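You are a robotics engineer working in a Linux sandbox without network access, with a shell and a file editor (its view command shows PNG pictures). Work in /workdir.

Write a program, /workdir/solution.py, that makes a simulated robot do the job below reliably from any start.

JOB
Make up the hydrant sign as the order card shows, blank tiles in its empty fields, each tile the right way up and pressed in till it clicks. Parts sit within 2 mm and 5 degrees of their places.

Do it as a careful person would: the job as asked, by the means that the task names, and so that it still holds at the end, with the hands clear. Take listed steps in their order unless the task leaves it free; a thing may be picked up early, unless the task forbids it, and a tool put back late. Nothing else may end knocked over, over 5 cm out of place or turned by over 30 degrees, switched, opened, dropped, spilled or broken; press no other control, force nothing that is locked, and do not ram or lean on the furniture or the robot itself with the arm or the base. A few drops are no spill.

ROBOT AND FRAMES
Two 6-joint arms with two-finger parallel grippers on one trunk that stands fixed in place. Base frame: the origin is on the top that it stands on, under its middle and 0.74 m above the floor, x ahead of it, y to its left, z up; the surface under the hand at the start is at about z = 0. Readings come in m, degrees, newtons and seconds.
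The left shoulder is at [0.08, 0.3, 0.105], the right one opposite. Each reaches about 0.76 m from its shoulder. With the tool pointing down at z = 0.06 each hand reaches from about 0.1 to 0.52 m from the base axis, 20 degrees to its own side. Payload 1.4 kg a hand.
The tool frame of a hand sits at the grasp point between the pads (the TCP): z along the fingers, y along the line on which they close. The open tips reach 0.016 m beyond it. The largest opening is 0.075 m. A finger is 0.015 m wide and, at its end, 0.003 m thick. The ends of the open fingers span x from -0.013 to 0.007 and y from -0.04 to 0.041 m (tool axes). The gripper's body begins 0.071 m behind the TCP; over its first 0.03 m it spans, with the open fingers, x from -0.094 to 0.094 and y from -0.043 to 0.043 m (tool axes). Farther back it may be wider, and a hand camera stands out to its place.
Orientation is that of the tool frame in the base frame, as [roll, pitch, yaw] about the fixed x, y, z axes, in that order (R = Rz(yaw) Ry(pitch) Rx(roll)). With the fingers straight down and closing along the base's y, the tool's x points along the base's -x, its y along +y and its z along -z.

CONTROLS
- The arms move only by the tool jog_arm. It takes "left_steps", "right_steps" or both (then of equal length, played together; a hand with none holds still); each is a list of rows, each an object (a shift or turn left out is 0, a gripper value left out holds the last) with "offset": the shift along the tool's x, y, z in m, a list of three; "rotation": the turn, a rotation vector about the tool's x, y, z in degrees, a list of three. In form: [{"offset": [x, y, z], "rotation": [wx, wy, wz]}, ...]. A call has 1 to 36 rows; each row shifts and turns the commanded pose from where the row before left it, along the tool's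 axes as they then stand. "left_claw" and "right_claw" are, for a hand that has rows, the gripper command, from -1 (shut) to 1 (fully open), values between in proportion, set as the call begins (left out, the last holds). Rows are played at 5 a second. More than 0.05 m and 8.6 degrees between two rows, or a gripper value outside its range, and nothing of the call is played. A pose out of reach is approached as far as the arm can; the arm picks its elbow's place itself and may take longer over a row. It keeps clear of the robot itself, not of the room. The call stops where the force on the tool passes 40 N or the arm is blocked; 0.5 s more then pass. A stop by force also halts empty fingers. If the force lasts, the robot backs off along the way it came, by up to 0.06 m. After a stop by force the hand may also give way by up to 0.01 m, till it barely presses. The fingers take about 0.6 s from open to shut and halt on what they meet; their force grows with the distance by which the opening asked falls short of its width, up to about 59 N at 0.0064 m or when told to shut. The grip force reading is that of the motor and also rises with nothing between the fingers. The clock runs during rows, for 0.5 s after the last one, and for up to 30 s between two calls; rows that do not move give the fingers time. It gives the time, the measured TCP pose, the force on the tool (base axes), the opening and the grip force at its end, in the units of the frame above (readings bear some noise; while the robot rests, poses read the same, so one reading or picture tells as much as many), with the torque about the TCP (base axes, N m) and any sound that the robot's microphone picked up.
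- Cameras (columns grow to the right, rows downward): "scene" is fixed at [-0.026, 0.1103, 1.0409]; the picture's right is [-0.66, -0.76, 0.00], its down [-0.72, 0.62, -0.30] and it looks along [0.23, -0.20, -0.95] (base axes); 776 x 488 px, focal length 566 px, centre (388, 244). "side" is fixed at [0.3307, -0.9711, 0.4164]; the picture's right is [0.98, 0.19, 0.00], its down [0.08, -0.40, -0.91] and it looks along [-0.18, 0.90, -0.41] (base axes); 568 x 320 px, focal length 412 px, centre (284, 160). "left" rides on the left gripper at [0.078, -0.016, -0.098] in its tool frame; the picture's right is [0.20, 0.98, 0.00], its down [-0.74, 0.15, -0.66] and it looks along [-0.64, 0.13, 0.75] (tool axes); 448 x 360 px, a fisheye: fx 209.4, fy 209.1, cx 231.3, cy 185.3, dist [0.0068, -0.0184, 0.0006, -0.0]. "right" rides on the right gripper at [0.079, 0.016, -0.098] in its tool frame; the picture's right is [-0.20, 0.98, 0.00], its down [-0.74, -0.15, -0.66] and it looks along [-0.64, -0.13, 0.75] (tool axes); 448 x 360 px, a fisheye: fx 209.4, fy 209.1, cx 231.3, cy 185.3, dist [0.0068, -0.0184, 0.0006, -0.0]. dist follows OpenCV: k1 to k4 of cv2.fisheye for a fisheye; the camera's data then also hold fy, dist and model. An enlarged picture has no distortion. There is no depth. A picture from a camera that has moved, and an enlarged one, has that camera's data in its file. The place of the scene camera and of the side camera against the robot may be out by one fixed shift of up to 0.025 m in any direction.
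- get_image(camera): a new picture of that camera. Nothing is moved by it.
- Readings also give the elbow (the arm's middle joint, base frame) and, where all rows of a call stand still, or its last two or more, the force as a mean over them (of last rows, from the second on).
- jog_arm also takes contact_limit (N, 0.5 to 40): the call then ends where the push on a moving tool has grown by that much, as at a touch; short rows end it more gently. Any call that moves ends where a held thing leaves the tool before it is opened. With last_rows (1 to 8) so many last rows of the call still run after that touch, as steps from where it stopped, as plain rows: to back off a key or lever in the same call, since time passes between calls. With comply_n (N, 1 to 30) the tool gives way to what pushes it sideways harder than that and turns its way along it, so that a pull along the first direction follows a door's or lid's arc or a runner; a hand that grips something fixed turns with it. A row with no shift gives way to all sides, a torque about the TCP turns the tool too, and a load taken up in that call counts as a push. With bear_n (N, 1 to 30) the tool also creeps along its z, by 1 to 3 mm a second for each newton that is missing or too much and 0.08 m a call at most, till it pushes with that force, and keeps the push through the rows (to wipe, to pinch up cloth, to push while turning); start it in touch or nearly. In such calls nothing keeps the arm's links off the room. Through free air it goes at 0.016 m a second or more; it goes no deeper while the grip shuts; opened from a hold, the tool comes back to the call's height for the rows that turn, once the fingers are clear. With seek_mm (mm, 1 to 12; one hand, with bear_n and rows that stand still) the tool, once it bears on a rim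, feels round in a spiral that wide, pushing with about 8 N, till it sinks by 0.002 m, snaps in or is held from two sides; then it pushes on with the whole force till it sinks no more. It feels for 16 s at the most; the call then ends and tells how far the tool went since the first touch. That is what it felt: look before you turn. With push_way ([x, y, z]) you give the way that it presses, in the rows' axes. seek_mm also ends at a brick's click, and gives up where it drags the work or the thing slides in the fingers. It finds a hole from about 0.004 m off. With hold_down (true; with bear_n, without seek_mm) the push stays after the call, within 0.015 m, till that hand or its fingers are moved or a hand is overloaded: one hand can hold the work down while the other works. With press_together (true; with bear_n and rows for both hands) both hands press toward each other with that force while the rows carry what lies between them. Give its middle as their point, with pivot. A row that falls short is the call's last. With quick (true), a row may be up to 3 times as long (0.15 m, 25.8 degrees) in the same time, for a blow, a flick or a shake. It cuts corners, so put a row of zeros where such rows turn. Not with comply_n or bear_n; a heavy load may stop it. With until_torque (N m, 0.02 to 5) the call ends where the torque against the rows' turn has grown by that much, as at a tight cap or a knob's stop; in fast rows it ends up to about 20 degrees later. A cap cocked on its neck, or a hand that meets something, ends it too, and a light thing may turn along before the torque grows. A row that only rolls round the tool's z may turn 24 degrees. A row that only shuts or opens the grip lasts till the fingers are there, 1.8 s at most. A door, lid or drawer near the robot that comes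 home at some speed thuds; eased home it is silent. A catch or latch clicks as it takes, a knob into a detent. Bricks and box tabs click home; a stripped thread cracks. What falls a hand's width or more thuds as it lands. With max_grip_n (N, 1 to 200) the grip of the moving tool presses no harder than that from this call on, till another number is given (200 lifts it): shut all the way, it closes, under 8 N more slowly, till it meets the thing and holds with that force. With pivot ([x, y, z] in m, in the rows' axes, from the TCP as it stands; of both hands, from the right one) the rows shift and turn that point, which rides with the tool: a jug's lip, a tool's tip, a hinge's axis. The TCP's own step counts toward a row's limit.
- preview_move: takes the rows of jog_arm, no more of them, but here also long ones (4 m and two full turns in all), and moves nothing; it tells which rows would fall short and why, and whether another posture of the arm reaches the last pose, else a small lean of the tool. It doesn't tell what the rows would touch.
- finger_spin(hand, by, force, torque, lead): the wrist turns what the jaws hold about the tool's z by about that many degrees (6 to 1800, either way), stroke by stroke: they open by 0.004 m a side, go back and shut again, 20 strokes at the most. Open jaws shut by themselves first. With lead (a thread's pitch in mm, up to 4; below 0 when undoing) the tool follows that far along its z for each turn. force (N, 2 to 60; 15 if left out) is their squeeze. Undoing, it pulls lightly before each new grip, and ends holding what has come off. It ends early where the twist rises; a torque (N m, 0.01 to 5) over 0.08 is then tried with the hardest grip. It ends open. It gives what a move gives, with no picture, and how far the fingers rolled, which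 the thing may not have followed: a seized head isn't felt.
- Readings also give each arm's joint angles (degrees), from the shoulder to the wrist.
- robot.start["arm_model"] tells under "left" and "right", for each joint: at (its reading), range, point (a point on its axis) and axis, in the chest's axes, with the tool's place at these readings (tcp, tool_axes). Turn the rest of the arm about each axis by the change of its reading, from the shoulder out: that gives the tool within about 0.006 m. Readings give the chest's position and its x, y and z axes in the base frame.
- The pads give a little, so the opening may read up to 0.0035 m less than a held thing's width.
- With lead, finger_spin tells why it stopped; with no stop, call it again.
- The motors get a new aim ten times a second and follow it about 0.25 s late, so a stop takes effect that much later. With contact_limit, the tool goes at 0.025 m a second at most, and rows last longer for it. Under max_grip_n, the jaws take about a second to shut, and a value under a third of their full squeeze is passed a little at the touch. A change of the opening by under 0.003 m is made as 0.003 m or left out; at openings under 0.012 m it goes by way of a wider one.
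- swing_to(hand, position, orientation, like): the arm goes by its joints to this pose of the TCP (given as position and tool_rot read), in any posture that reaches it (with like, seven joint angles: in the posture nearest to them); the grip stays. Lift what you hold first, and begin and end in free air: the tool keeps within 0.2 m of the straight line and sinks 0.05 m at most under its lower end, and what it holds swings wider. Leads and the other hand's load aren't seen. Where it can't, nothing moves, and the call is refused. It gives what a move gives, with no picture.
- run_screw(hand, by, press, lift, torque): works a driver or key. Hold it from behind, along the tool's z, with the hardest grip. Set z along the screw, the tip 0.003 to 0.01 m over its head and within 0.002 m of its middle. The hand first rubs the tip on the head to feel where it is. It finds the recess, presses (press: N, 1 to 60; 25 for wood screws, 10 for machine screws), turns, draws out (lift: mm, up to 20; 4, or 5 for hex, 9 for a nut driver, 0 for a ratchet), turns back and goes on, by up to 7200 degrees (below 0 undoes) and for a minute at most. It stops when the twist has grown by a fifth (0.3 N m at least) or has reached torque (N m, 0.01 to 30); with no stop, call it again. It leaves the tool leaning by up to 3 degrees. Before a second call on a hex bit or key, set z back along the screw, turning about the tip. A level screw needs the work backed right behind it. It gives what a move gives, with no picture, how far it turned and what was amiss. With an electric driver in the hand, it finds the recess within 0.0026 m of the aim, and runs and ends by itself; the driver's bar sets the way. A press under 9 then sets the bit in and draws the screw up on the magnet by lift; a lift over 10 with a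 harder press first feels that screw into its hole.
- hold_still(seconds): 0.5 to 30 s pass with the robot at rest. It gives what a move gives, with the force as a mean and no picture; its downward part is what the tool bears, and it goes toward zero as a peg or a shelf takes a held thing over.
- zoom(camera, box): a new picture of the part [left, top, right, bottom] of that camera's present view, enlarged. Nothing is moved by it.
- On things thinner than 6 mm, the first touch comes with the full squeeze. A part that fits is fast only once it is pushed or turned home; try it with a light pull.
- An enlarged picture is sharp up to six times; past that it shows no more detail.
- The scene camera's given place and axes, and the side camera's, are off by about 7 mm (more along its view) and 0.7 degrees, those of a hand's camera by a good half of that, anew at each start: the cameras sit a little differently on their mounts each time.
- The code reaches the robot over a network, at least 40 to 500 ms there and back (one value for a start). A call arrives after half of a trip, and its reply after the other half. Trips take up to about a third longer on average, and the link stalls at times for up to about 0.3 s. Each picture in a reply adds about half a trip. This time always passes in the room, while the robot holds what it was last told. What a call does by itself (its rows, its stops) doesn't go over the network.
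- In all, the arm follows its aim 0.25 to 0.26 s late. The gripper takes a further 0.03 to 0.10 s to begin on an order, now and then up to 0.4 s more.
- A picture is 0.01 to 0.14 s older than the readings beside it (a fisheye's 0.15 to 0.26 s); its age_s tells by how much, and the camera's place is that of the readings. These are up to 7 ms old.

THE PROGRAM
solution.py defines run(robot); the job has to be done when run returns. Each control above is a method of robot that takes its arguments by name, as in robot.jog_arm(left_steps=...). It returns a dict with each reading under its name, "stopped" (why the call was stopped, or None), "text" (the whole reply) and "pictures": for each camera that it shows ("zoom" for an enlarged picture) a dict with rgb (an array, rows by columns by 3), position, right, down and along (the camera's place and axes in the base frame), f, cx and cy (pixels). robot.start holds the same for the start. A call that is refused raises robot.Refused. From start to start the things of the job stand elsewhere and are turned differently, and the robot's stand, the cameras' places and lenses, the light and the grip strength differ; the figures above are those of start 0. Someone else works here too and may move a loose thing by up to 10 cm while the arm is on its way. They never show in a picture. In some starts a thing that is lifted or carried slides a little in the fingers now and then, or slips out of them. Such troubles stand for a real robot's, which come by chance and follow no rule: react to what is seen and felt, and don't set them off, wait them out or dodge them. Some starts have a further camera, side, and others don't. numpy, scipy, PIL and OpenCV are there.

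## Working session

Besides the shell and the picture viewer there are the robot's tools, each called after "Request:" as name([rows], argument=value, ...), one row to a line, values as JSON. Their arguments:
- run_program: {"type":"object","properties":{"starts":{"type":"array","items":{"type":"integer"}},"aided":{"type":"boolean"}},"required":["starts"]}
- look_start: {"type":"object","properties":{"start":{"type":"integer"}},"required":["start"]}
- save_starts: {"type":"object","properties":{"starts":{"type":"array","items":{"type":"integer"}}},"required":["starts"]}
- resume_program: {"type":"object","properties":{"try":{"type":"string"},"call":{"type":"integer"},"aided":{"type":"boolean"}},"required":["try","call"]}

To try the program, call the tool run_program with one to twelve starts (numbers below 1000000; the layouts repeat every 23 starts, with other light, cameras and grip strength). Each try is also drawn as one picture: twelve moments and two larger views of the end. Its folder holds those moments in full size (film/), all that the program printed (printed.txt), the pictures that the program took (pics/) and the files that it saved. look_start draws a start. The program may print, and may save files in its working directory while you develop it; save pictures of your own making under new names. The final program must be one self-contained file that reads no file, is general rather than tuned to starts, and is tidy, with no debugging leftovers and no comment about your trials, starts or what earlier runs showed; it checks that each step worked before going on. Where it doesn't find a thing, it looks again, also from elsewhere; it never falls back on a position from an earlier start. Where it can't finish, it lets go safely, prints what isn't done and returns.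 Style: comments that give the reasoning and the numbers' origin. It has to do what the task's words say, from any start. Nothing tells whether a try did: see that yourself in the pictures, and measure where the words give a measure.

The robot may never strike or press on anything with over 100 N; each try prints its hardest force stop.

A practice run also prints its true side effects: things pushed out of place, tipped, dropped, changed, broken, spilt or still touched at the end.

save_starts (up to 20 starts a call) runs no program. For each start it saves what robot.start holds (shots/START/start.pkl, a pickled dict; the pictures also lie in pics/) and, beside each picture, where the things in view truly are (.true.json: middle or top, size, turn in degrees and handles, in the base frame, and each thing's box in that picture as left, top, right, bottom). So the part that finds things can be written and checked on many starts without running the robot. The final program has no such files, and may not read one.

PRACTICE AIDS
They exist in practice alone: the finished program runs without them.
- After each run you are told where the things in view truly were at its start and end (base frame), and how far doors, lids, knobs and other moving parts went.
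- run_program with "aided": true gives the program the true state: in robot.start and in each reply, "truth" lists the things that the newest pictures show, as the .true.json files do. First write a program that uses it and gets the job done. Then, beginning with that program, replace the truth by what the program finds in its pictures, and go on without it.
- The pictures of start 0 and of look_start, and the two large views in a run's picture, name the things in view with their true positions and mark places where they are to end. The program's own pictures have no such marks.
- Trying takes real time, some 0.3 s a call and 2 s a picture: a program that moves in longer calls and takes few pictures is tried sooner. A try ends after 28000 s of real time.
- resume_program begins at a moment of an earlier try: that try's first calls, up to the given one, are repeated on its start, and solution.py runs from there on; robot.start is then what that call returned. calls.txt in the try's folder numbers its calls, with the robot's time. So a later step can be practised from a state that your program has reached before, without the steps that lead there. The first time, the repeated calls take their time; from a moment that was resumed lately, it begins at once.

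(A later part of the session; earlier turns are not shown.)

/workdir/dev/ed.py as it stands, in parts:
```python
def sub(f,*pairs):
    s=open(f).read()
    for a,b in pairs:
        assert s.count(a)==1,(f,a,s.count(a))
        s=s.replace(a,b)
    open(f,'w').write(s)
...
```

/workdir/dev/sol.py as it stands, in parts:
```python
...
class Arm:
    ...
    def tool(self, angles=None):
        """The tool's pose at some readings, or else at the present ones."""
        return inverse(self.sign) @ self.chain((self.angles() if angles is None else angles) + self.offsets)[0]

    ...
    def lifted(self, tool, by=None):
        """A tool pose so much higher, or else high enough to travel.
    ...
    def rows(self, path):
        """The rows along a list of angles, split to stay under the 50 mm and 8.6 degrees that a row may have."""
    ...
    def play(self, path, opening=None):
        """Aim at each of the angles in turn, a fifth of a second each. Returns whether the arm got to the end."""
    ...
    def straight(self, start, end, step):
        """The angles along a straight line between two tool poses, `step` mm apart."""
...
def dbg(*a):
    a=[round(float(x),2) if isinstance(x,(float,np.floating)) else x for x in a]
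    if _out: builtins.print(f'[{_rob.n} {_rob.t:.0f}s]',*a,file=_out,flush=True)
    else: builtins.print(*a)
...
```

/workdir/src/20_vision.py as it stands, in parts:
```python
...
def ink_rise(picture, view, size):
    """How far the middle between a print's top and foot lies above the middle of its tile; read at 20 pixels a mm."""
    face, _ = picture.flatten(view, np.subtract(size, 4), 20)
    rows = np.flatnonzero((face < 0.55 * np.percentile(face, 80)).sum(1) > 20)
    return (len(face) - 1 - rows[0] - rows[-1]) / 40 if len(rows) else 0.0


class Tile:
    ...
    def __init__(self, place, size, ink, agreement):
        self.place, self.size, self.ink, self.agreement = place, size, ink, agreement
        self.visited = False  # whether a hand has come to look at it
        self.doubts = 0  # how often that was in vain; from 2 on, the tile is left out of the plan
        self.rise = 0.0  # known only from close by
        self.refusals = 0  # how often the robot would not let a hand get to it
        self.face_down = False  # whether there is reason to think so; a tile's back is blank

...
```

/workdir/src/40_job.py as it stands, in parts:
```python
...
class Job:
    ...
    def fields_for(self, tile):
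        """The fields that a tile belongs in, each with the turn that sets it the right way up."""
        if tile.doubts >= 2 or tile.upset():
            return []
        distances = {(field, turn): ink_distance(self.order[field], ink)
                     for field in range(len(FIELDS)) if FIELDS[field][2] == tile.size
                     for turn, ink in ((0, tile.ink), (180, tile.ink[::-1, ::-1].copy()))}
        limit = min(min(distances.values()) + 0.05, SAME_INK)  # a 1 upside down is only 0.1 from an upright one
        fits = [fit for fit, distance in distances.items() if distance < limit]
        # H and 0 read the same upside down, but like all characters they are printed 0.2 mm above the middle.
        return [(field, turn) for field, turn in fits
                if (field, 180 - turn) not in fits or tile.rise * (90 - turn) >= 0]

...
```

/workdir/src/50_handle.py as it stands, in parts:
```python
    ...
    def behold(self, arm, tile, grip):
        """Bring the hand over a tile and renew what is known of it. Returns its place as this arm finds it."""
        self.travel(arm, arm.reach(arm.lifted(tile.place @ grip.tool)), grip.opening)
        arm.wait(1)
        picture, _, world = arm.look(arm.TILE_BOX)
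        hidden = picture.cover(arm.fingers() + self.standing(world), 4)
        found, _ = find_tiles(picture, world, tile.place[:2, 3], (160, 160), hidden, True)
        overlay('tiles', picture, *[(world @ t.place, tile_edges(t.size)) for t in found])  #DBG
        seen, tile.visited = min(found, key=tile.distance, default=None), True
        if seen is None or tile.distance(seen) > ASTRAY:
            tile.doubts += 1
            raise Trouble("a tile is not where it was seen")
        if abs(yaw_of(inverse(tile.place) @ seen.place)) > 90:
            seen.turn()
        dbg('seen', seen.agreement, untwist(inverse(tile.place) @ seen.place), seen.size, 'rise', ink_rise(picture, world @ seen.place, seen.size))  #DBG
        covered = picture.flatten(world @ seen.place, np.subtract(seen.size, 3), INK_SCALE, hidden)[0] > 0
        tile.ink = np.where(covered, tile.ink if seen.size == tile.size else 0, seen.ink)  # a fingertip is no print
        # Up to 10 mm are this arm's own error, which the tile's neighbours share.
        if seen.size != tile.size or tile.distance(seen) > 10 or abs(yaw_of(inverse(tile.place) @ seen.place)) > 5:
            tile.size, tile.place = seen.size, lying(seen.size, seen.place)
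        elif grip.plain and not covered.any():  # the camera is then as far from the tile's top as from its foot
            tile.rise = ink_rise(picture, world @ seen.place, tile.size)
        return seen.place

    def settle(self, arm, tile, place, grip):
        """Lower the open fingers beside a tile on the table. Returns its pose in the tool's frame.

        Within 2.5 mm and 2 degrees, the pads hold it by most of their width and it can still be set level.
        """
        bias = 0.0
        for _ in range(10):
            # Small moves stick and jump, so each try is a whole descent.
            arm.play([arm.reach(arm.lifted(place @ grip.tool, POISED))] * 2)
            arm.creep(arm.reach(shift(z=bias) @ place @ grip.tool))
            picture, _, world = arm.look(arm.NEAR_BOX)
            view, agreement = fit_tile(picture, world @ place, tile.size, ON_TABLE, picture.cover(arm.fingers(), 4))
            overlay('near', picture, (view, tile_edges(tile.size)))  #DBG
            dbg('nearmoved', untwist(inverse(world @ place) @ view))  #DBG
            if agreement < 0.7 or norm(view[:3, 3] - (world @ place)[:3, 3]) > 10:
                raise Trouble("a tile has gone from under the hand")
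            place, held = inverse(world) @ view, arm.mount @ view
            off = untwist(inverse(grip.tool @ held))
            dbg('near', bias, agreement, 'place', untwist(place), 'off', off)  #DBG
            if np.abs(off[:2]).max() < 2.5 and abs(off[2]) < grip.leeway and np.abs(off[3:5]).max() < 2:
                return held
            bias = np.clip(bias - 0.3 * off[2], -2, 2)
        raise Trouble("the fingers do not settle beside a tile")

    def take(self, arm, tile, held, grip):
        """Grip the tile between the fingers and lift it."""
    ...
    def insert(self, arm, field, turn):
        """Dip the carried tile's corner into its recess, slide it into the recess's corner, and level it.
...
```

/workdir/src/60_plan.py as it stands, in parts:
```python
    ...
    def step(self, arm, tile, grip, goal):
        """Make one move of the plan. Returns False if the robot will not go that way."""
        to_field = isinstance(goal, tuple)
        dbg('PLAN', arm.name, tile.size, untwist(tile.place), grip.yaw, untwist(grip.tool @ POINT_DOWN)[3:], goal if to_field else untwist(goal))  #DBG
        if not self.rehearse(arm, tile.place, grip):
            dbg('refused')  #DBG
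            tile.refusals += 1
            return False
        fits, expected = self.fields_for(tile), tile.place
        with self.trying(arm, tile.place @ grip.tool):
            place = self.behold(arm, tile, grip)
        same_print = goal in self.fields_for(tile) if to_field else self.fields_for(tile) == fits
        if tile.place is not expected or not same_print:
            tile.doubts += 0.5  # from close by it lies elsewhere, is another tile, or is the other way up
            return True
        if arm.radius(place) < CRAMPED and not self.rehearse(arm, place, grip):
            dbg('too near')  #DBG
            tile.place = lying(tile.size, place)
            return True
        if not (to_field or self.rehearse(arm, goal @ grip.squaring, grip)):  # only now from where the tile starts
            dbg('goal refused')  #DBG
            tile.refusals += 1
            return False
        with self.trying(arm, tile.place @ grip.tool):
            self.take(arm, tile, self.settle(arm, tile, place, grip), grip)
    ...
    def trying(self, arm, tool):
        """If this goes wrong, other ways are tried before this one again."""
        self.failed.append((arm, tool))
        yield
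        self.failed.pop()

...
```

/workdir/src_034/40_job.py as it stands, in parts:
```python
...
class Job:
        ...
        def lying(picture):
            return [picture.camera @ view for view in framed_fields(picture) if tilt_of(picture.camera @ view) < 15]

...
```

```bash
cd /workdir; python3 - <<'EOF'
import sys; sys.path.insert(0,'dev')
from ed import *
sub('src/20_vision.py',
('''    """How far the middle between a print's top and foot lies above the middle of its tile; read at 20 pixels a mm."""
''','''    """How far the middle between a print's top and foot lies above the middle of its tile; read at 20 pixels a mm.

    More than 0.4 mm comes of a finger or a shadow on the face, and tells nothing.
    """
'''),
('''    return (len(face) - 1 - rows[0] - rows[-1]) / 40 if len(rows) else 0.0
''','''    rise = (len(face) - 1 - rows[0] - rows[-1]) / 40 if len(rows) else 0.0
    return rise if abs(rise) < 0.4 else 0.0
'''),
("self.rise = 0.0  # known only from close by","self.rise = 0.0  # the sum of all readings of ink_rise from close by"))
sub('src/40_job.py',("they are printed 0.2 mm above the middle.","they are printed 0.1 mm above the middle."))
sub('src/50_handle.py',
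('''            tile.size, tile.place = seen.size, lying(seen.size, seen.place)
''','''            tile.size, tile.place, tile.rise = seen.size, lying(seen.size, seen.place), 0.0
'''),
("            tile.rise = ink_rise(picture, world @ seen.place, tile.size)","            tile.rise += ink_rise(picture, world @ seen.place, tile.size)"),
('''np.abs(off[3:5]).max() < 2:
                return held
''','''np.abs(off[3:5]).max() < 2:
                tile.rise += ink_rise(picture, view, tile.size) if grip.plain else 0.0
                return held
'''))
sub('src/60_plan.py',
('''        with self.trying(arm, tile.place @ grip.tool):
            self.take(arm, tile, self.settle(arm, tile, place, grip), grip)
''','''        with self.trying(arm, tile.place @ grip.tool):
            held = self.settle(arm, tile, place, grip)
            if to_field and goal not in self.fields_for(tile):  # the closest look shows it the other way up
                dbg('OTHER WAY UP', tile.rise)  #DBG
                arm.play(arm.straight(arm.tool(), arm.lifted(arm.tool()), 8))
                return True
            self.take(arm, tile, held, grip)
'''))
EOF
python3 dev/build.py dev/xall.py; grep -n "rise" src/*.py | cut -c1-150; grep -h "TROUBLE" runs/036_start10*/out.txt | cut -c1-150; for d in runs/036*; do echo $d $(grep -c " near " $d/out.txt) $(grep -c PLAN $d/out.txt) $(grep " tips " $d/out.txt | wc -l) $(tail -1 $d/out.txt); done
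```

```text
src/00_head.py:58:CRAMPED = 150.0  # nearer than this to its arm's axis, a hand that rises meets the shoulder
src/20_vision.py:297:def ink_rise(picture, view, size):
src/20_vision.py:304:    rise = (len(face) - 1 - rows[0] - rows[-1]) / 40 if len(rows) else 0.0
src/20_vision.py:305:    return rise if abs(rise) < 0.4 else 0.0
src/20_vision.py:315:        self.rise = 0.0  # the sum of all readings of ink_rise from close by
src/20_vision.py:344:        self.place, self.ink, self.rise = self.place @ HALF_TURN, self.ink[::-1, ::-1].copy(), -self.rise
src/40_job.py:92:    With the whole `share` of the tilt each side rises by 2.2 mm, so only that corner is below the rim.
src/40_job.py:413:                if (field, 180 - turn) not in fits or tile.rise * (90 - turn) >= 0]
src/50_handle.py:17:        dbg('seen', seen.agreement, untwist(inverse(tile.place) @ seen.place), seen.size, 'rise', ink_rise(picture, world @ seen.p
src/50_handle.py:22:            tile.size, tile.place, tile.rise = seen.size, lying(seen.size, seen.place), 0.0
src/50_handle.py:24:            tile.rise += ink_rise(picture, world @ seen.place, tile.size)
src/50_handle.py:47:                tile.rise += ink_rise(picture, view, tile.size) if grip.plain else 0.0
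src/50_handle.py:99:        """Open the fingers a little, with no strain left in the arm to drag the tile, and rise."""
src/60_plan.py:218:                dbg('OTHER WAY UP', tile.rise)  #DBG
[777 1246s] TROUBLE <run_path>.Trouble: the fingers do not settle beside a tile
[442 645s] TROUBLE <run_path>.Trouble: a tile does not go into its recess
[873 1336s] TROUBLE <run_path>.Trouble: no tile for an open field is in reach
runs/036_start101 34 23 5 [796 1215s] real 973.33 cpu 35.87
runs/036_start102 32 24 4 [800 1217s] real 945.59 cpu 38.56
runs/036_start103 39 31 9 [869 1501s] real 1121.61 cpu 45.74
runs/036_start104 47 22 6 [845 1359s] real 1050.61 cpu 37.87
runs/036_start105 42 34 3 [945 1443s] real 1177.7 cpu 61.09
runs/036_start67 38 24 9 [847 1190s] real 1037.11 cpu 80.62
```

```bash
cd /workdir; grep -l TROUBLE runs/036_start10*/out.txt; grep -vE "creep|nearmoved|\*" runs/036_start103/out.txt | grep -B14 -A4 TROUBLE | cut -c1-170; echo; grep -vE "creep|nearmoved" runs/036_start105/out.txt | grep -E -B26 -A3 "does not go" | cut -c1-170;  grep -E "PLAN|TROUBLE|refused|RAKE|near$" runs/036_start105/out.txt | tail -16 | cut -c1-170
```

```text
runs/036_start104/out.txt
runs/036_start105/out.txt

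[412 587s] near -1.04 1.0 place [-191.59    8.72   -4.74    0.21   -0.21   44.89] off [ 0.59  1.04  2.46  0.15 -0.1  -0.13]
[415 590s] near -1.77 1.0 place [-191.54    8.94   -5.      0.25   -0.26   44.9 ] off [ 0.57  0.2  -1.09 -0.15 -0.02 -0.13]
[418 594s] held 0.61 37.0 [ -1.07   0.12 -10.03  -1.13   0.01 179.97] moved [ 1.63 -0.12  0.59  0.01  0.7  -0.03]
[422 602s] locate 1.0 1 [-0.46 -0.62 -0.85 -0.13 -0.39  0.09] F [-0.77  0.39  0.07]
[422 602s] held 0.62 37.0 [ -0.8    0.14 -10.15  -0.65  -0.01 179.99] moved [-0.27 -0.02 -0.12 -0.01 -0.31  0.01]
[422 602s] hover [ 2.51 -1.47 -3.95 -0.01 -0.41 -0.15]
[424 604s] locate 1.0 1 [-0.93 -0.33 -0.9  -0.15 -0.4   0.04] F [ 0.18 -0.47 -0.69]
[424 604s] held 0.61 37.0 [ -0.78   0.14 -10.16  -0.66  -0.01 179.99] moved [-0.28 -0.02 -0.13 -0.01 -0.3   0.01]
[424 604s] hover [ 1.63 -1.58 -2.14 -0.2  -0.26  0.15]
[426 610s] locate 1.0 1 [-2.68  2.34 -0.73 -0.46 -0.47 -0.25] F [3.5 2.9 5.6]
[426 610s] flat 6 [-2.53 -0.95  1.61 -0.16  1.19 -0.25]
[429 615s] locate 1.0 1 [-0.68 -1.31 -0.8   0.01 -0.42  0.2 ] F [-0.89  0.5  -0.11]
[429 615s] held 0.9 37.0 [ -0.82   0.12 -10.12  -0.61   0.   179.98] moved [-0.24  0.01 -0.1  -0.   -0.33  0.  ]
[429 615s] hover [ 0.23 -0.88 -0.74 -0.12  0.19  0.11]
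[431 622s] locate 1.0 1 [-2.69 -0.74 -0.8   0.   -0.64  0.01] F [ 5.8  -4.29  4.4 ]
[431 622s] flat 6 [-2.53  0.6   1.57  0.32  1.22 -0.07]
[434 625s] locate 1.0 1 [-0.35 -0.4  -1.16 -0.13 -0.4   0.12] F [-1.19  0.93 -0.01]
[434 625s] held 0.88 37.0 [ -0.83   0.14 -10.13  -0.66  -0.   179.98] moved [-0.24 -0.01 -0.1  -0.01 -0.3   0.01]
[434 625s] hover [ 1.05 -0.33  0.71  0.1   0.1  -0.08]
[436 632s] locate 1.0 1 [-2.74  2.03 -0.54 -0.46 -0.47 -0.25] F [2.2 3.8 7.9]
[436 632s] flat 6 [-2.44 -4.95  1.8  -1.47  1.48 -0.46]
[439 637s] locate 1.0 1 [-0.45 -1.17 -1.    0.1  -0.34  0.2 ] F [-0.97  0.97  0.01]
[439 637s] held 0.86 37.0 [ -0.84   0.12 -10.12  -0.68   0.01 179.97] moved [-0.23  0.01 -0.09  0.   -0.29 -0.  ]
[439 637s] hover [-0.5  -1.31 -0.36 -0.61  0.12  0.06]
[441 643s] locate 1.0 1 [-2.95 -0.33 -0.38 -0.06 -0.64 -0.03] F [ 4.11 -5.    5.9 ]
[441 643s] flat 6 [-2.42  0.66  1.48  0.18  1.   -0.28]
[442 645s] TROUBLE <run_path>.Trouble: a tile does not go into its recess
[442 645s] checkpoint trouble
[446 651s] put [ 2.4   0.55  0.02  0.19 -0.58  0.01] [ 0.39 -0.4   5.05]
[461 664s] survey [((12.0, 38.0), array([-100., -278.]), np.float64(0.5)), ((12.0, 38.0), array([-112., -275.]), np.float64(0.54)), ((12.0, 38.0), array([-129., -275.]), 
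[660 994s] too near
[660 994s] PLAN right (12.0, 38.0) [ 124.64 -198.73   -7.3     0.      0.    158.59] 180 [ 23.49  -0.   178.46] [   3.33 -156.76   -7.3     0.      0.    180.  ]
[661 994s] refused
[661 994s] PLAN right (12.0, 38.0) [ 124.64 -198.73   -7.3     0.      0.    158.59] 90 [  0.   0. 105.] [   3.33 -156.76   -7.3     0.      0.      0.  ]
[662 994s] refused
[662 994s] PLAN right (12.0, 38.0) [ 124.64 -198.73   -7.3     0.      0.    158.59] 90 [ 13.73 -10.54 104.32] [   3.33 -156.76   -7.3     0.      0.      0.  ]
[684 1031s] PLAN right (12.0, 38.0) [   3.   -157.46   -7.3     0.      0.     -0.12] 0 [0. 0. 0.] (11, 0)
[717 1080s] PLAN left (25.0, 38.0) [-242.16  -62.44   -7.3    -0.      0.      7.97] 180 [  0.   0. 180.] [-234.47  -70.44   -7.3     0.      0.     45.  ]
[735 1107s] PLAN right (25.0, 38.0) [-233.01  -69.94   -7.3     0.      0.     44.81] 180 [  0.   0. 180.] (10, 0)
[770 1166s] PLAN left (25.0, 38.0) [-297.91  -27.01   -7.3     0.      0.      5.07] 180 [  0.   0. 180.] [-233.94  -50.45   -7.3     0.      0.     45.  ]
[788 1193s] PLAN right (25.0, 38.0) [-232.47  -49.25   -7.3     0.      0.     44.82] 180 [  0.   0. 180.] (9, 0)
[821 1249s] PLAN left (25.0, 38.0) [-332.05   70.25   -7.3    -0.     -0.    171.42] 180 [  0.   0. 180.] [-192.37    8.48   -7.3     0.      0.     45.  ]
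[839 1279s] PLAN right (25.0, 38.0) [-191.51   10.27   -7.3     0.      0.     45.12] 180 [  0.   0. 180.] (12, 0)
[873 1336s] TROUBLE <run_path>.Trouble: no tile for an open field is in reach
[882 1336s] PLAN right (25.0, 38.0) [ -80.47 -155.66   -7.3    -0.     -0.   -179.74] 180 [  0.   0. 180.] (6, 180)
[913 1392s] PLAN left (25.0, 38.0) [-301.49  -87.11   -7.3    -0.     -0.      1.96] 180 [  0.   0. 180.] (5, 0)
```

```bash
cd /workdir; grep -vE "creep|nearmoved" runs/036_start105/out.txt | sed -n '/does not go/,$p' | grep -vE " near | locate | hover " | head -32 | cut -c1-210;  echo; grep -vE "creep|nearmoved|\*" runs/036_start104/out.txt | grep -B14 -A4 TROUBLE | cut -c1-170
```

```text
[442 645s] TROUBLE <run_path>.Trouble: a tile does not go into its recess
[442 645s] checkpoint trouble
[446 651s] put [ 2.4   0.55  0.02  0.19 -0.58  0.01] [ 0.39 -0.4   5.05]
[461 664s] survey [((12.0, 38.0), array([-100., -278.]), np.float64(0.5)), ((12.0, 38.0), array([-112., -275.]), np.float64(0.54)), ((12.0, 38.0), array([-129., -275.]), np.float64(0.53))]
[462 664s] strays 0.4 0.41
[462 664s] STRAY 0.4 [ -76.47 -118.47   -3.88   10.57    0.07    0.76] set()
[462 664s] PLAN right (12.0, 38.0) [ 364.36 -186.95   -7.3    -0.     -0.     40.65] 90 [ 0.  0. 90.] [ 344.27 -125.77   -7.3     0.      0.    180.  ]
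[468 685s] seen 1.0 [-0.4  -5.37  3.47 -0.06  0.01 -1.05] (12.0, 38.0) rise -12.12
[477 704s] put [-1.01 -1.13  2.69 -0.44  0.25 -0.22] [-0.31  0.18  7.36]
[480 708s] PLAN right (12.0, 38.0) [ 345.28 -124.64   -7.3     0.      0.    179.78] 0 [0. 0. 0.] (15, 0)
[485 716s] seen 1.0 [-0.44 -0.16  1.31  0.    0.03  0.12] (12.0, 38.0) rise -12.22
[491 723s] held 0.86 36.8 [ -0.11  -0.   -12.21   0.13  -1.54   0.19] moved [-0.29 -0.    0.26  0.13 -1.23  0.19]
[496 735s] held 0.67 36.8 [ -0.12  -0.   -12.19   0.13  -1.42   0.19] moved [-0.01 -0.    0.02  0.    0.12  0.  ]
[498 742s] flat 15 [-0.35 -0.55  0.51 -0.09  0.41  0.29]
[503 748s] touch [-1.79 -1.44  1.36]
[504 750s] press 12 [-0.7  0.3 13.3]
[505 751s]    * jog_arm {'heard': 'snap'}
[505 751s] press 20 [-0.4  0.5 20.5]
[510 760s] checkpoint set8
[510 760s] PLAN left (25.0, 38.0) [-201.81   76.05   -7.3     0.      0.     -0.69] 180 [  0.   0. 180.] [-192.9   -11.52   -7.3     0.      0.     45.  ]
[516 770s] seen 1.0 [-2.85 -0.02 -1.2  -0.   -0.02  0.02] (25.0, 38.0) rise 0.07
[525 785s] put [ 1.11  0.52 -3.16 -0.07 -0.38  0.01] [0.55 0.3  3.79]
[528 789s] PLAN left (25.0, 38.0) [-273.42   92.01   -7.3     0.     -0.    175.6 ] 0 [0. 0. 0.] [-195.54 -111.48   -7.3     0.      0.    180.  ]
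[533 794s] seen 1.0 [ 3.44  0.9  -1.76  0.    0.01  0.02] (25.0, 38.0) rise -0.17
[551 817s] put [-1.49  0.19 -1.52  0.08  0.57 -0.07] [-0.42  0.12  4.04]
[554 821s] PLAN right (25.0, 38.0) [-192.48  -10.37   -7.3     0.      0.     45.01] 0 [0. 0. 0.] (16, 0)
[563 840s] seen 1.0 [2.84 1.84 5.05 0.   0.03 0.14] (25.0, 38.0) rise 0.03
[572 852s] held 0.91 37.0 [ -0.15   0.09 -10.89   0.05   1.82   0.06] moved [-0.91  0.09  1.62  0.05  1.86  0.06]
[576 858s] held 0.86 37.0 [ -0.2    0.12 -10.84   0.08   1.72   0.1 ] moved [-0.05  0.03  0.04  0.03 -0.09  0.04]
[578 864s] flat 16 [-0.48 -0.35  0.49 -0.08 -0.11 -0.1 ]
[583 871s] touch [-0.3  -1.91  1.26]
[584 872s] press 12 [-0.4  0.4 11.8]

[729 1160s] near 0.0 1.0 place [-256.67 -151.12   -8.97    0.28   -0.    172.41] off [ 0.39 -0.81 -0.64  0.48 -0.27  0.18]
[735 1179s] put [ 2.93  0.25 -0.59  0.08 -0.4   0.21] [0.18 0.21 5.77]
[738 1183s] PLAN right (25.0, 38.0) [-189.63 -141.5    -7.3     0.      0.      0.21] 0 [0. 0. 0.] (12, 0)
[747 1204s] seen 1.0 [-1.56  1.24  5.6  -0.    0.04  0.08] (25.0, 38.0) rise 0.0
[750 1210s] near 0.0 1.0 place [-191.54 -139.92   -2.55   -0.01    0.21    0.22] off [ 2.23 -1.73 -2.17 -0.13 -0.39  0.25]
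[753 1214s] near 0.65 1.0 place [-191.87 -140.28   -2.61   -0.01    0.37    0.13] off [ 1.71 -0.9  -1.3  -0.08 -0.47  0.06]
[756 1217s] near 1.04 1.0 place [-192.06 -140.25   -1.93   -0.02    0.51    0.19] off [ 0.14 -0.44  5.31  0.02  0.01  0.07]
[759 1222s] near -0.55 1.0 place [-192.05 -140.17   -2.59   -0.01    0.66    0.11] off [ 1.21 -0.71 -1.86 -0.02 -0.33  0.16]
[762 1226s] near 0.0 1.0 place [-192.24 -140.91   -2.08   -0.02    0.78    0.26] off [-0.38 -0.41  3.82  0.08  0.16 -0.12]
[765 1230s] near -1.14 1.0 place [-192.03 -141.03   -2.49   -0.02    0.91    0.26] off [ 1.43 -1.33 -3.04 -0.23 -0.29  0.19]
[768 1234s] near -0.23 1.0 place [-192.27 -140.35   -1.89   -0.03    1.03    0.19] off [ 1.4  -1.56 -2.5  -0.14 -0.09 -0.04]
[771 1238s] near 0.52 1.0 place [-192.36 -141.05   -2.56   -0.02    1.14    0.26] off [ 1.24 -0.92 -2.74 -0.05 -0.46  0.02]
[774 1242s] near 1.34 1.0 place [-192.49 -141.14   -2.19   -0.03    1.23    0.3 ] off [-0.35 -0.57  3.52  0.02  0.02 -0.05]
[777 1246s] near 0.29 1.0 place [-192.26 -141.24   -2.49   -0.03    1.31    0.29] off [-0.74 -0.52  2.56  0.06  0.05 -0.03]
[777 1246s] TROUBLE <run_path>.Trouble: the fingers do not settle beside a tile
[777 1246s] checkpoint trouble
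[789 1258s] survey []
[789 1258s] PLAN left (25.0, 38.0) [-189.63 -141.5    -7.3     0.      0.      0.21] 180 [  0.   0. 180.] [-192.57 -141.75   -7.3     0.      0.     45.  ]
[795 1274s] seen 1.0 [-1.38  1.52  0.27 -0.   -0.03  0.07] (25.0, 38.0) rise 0.0
```

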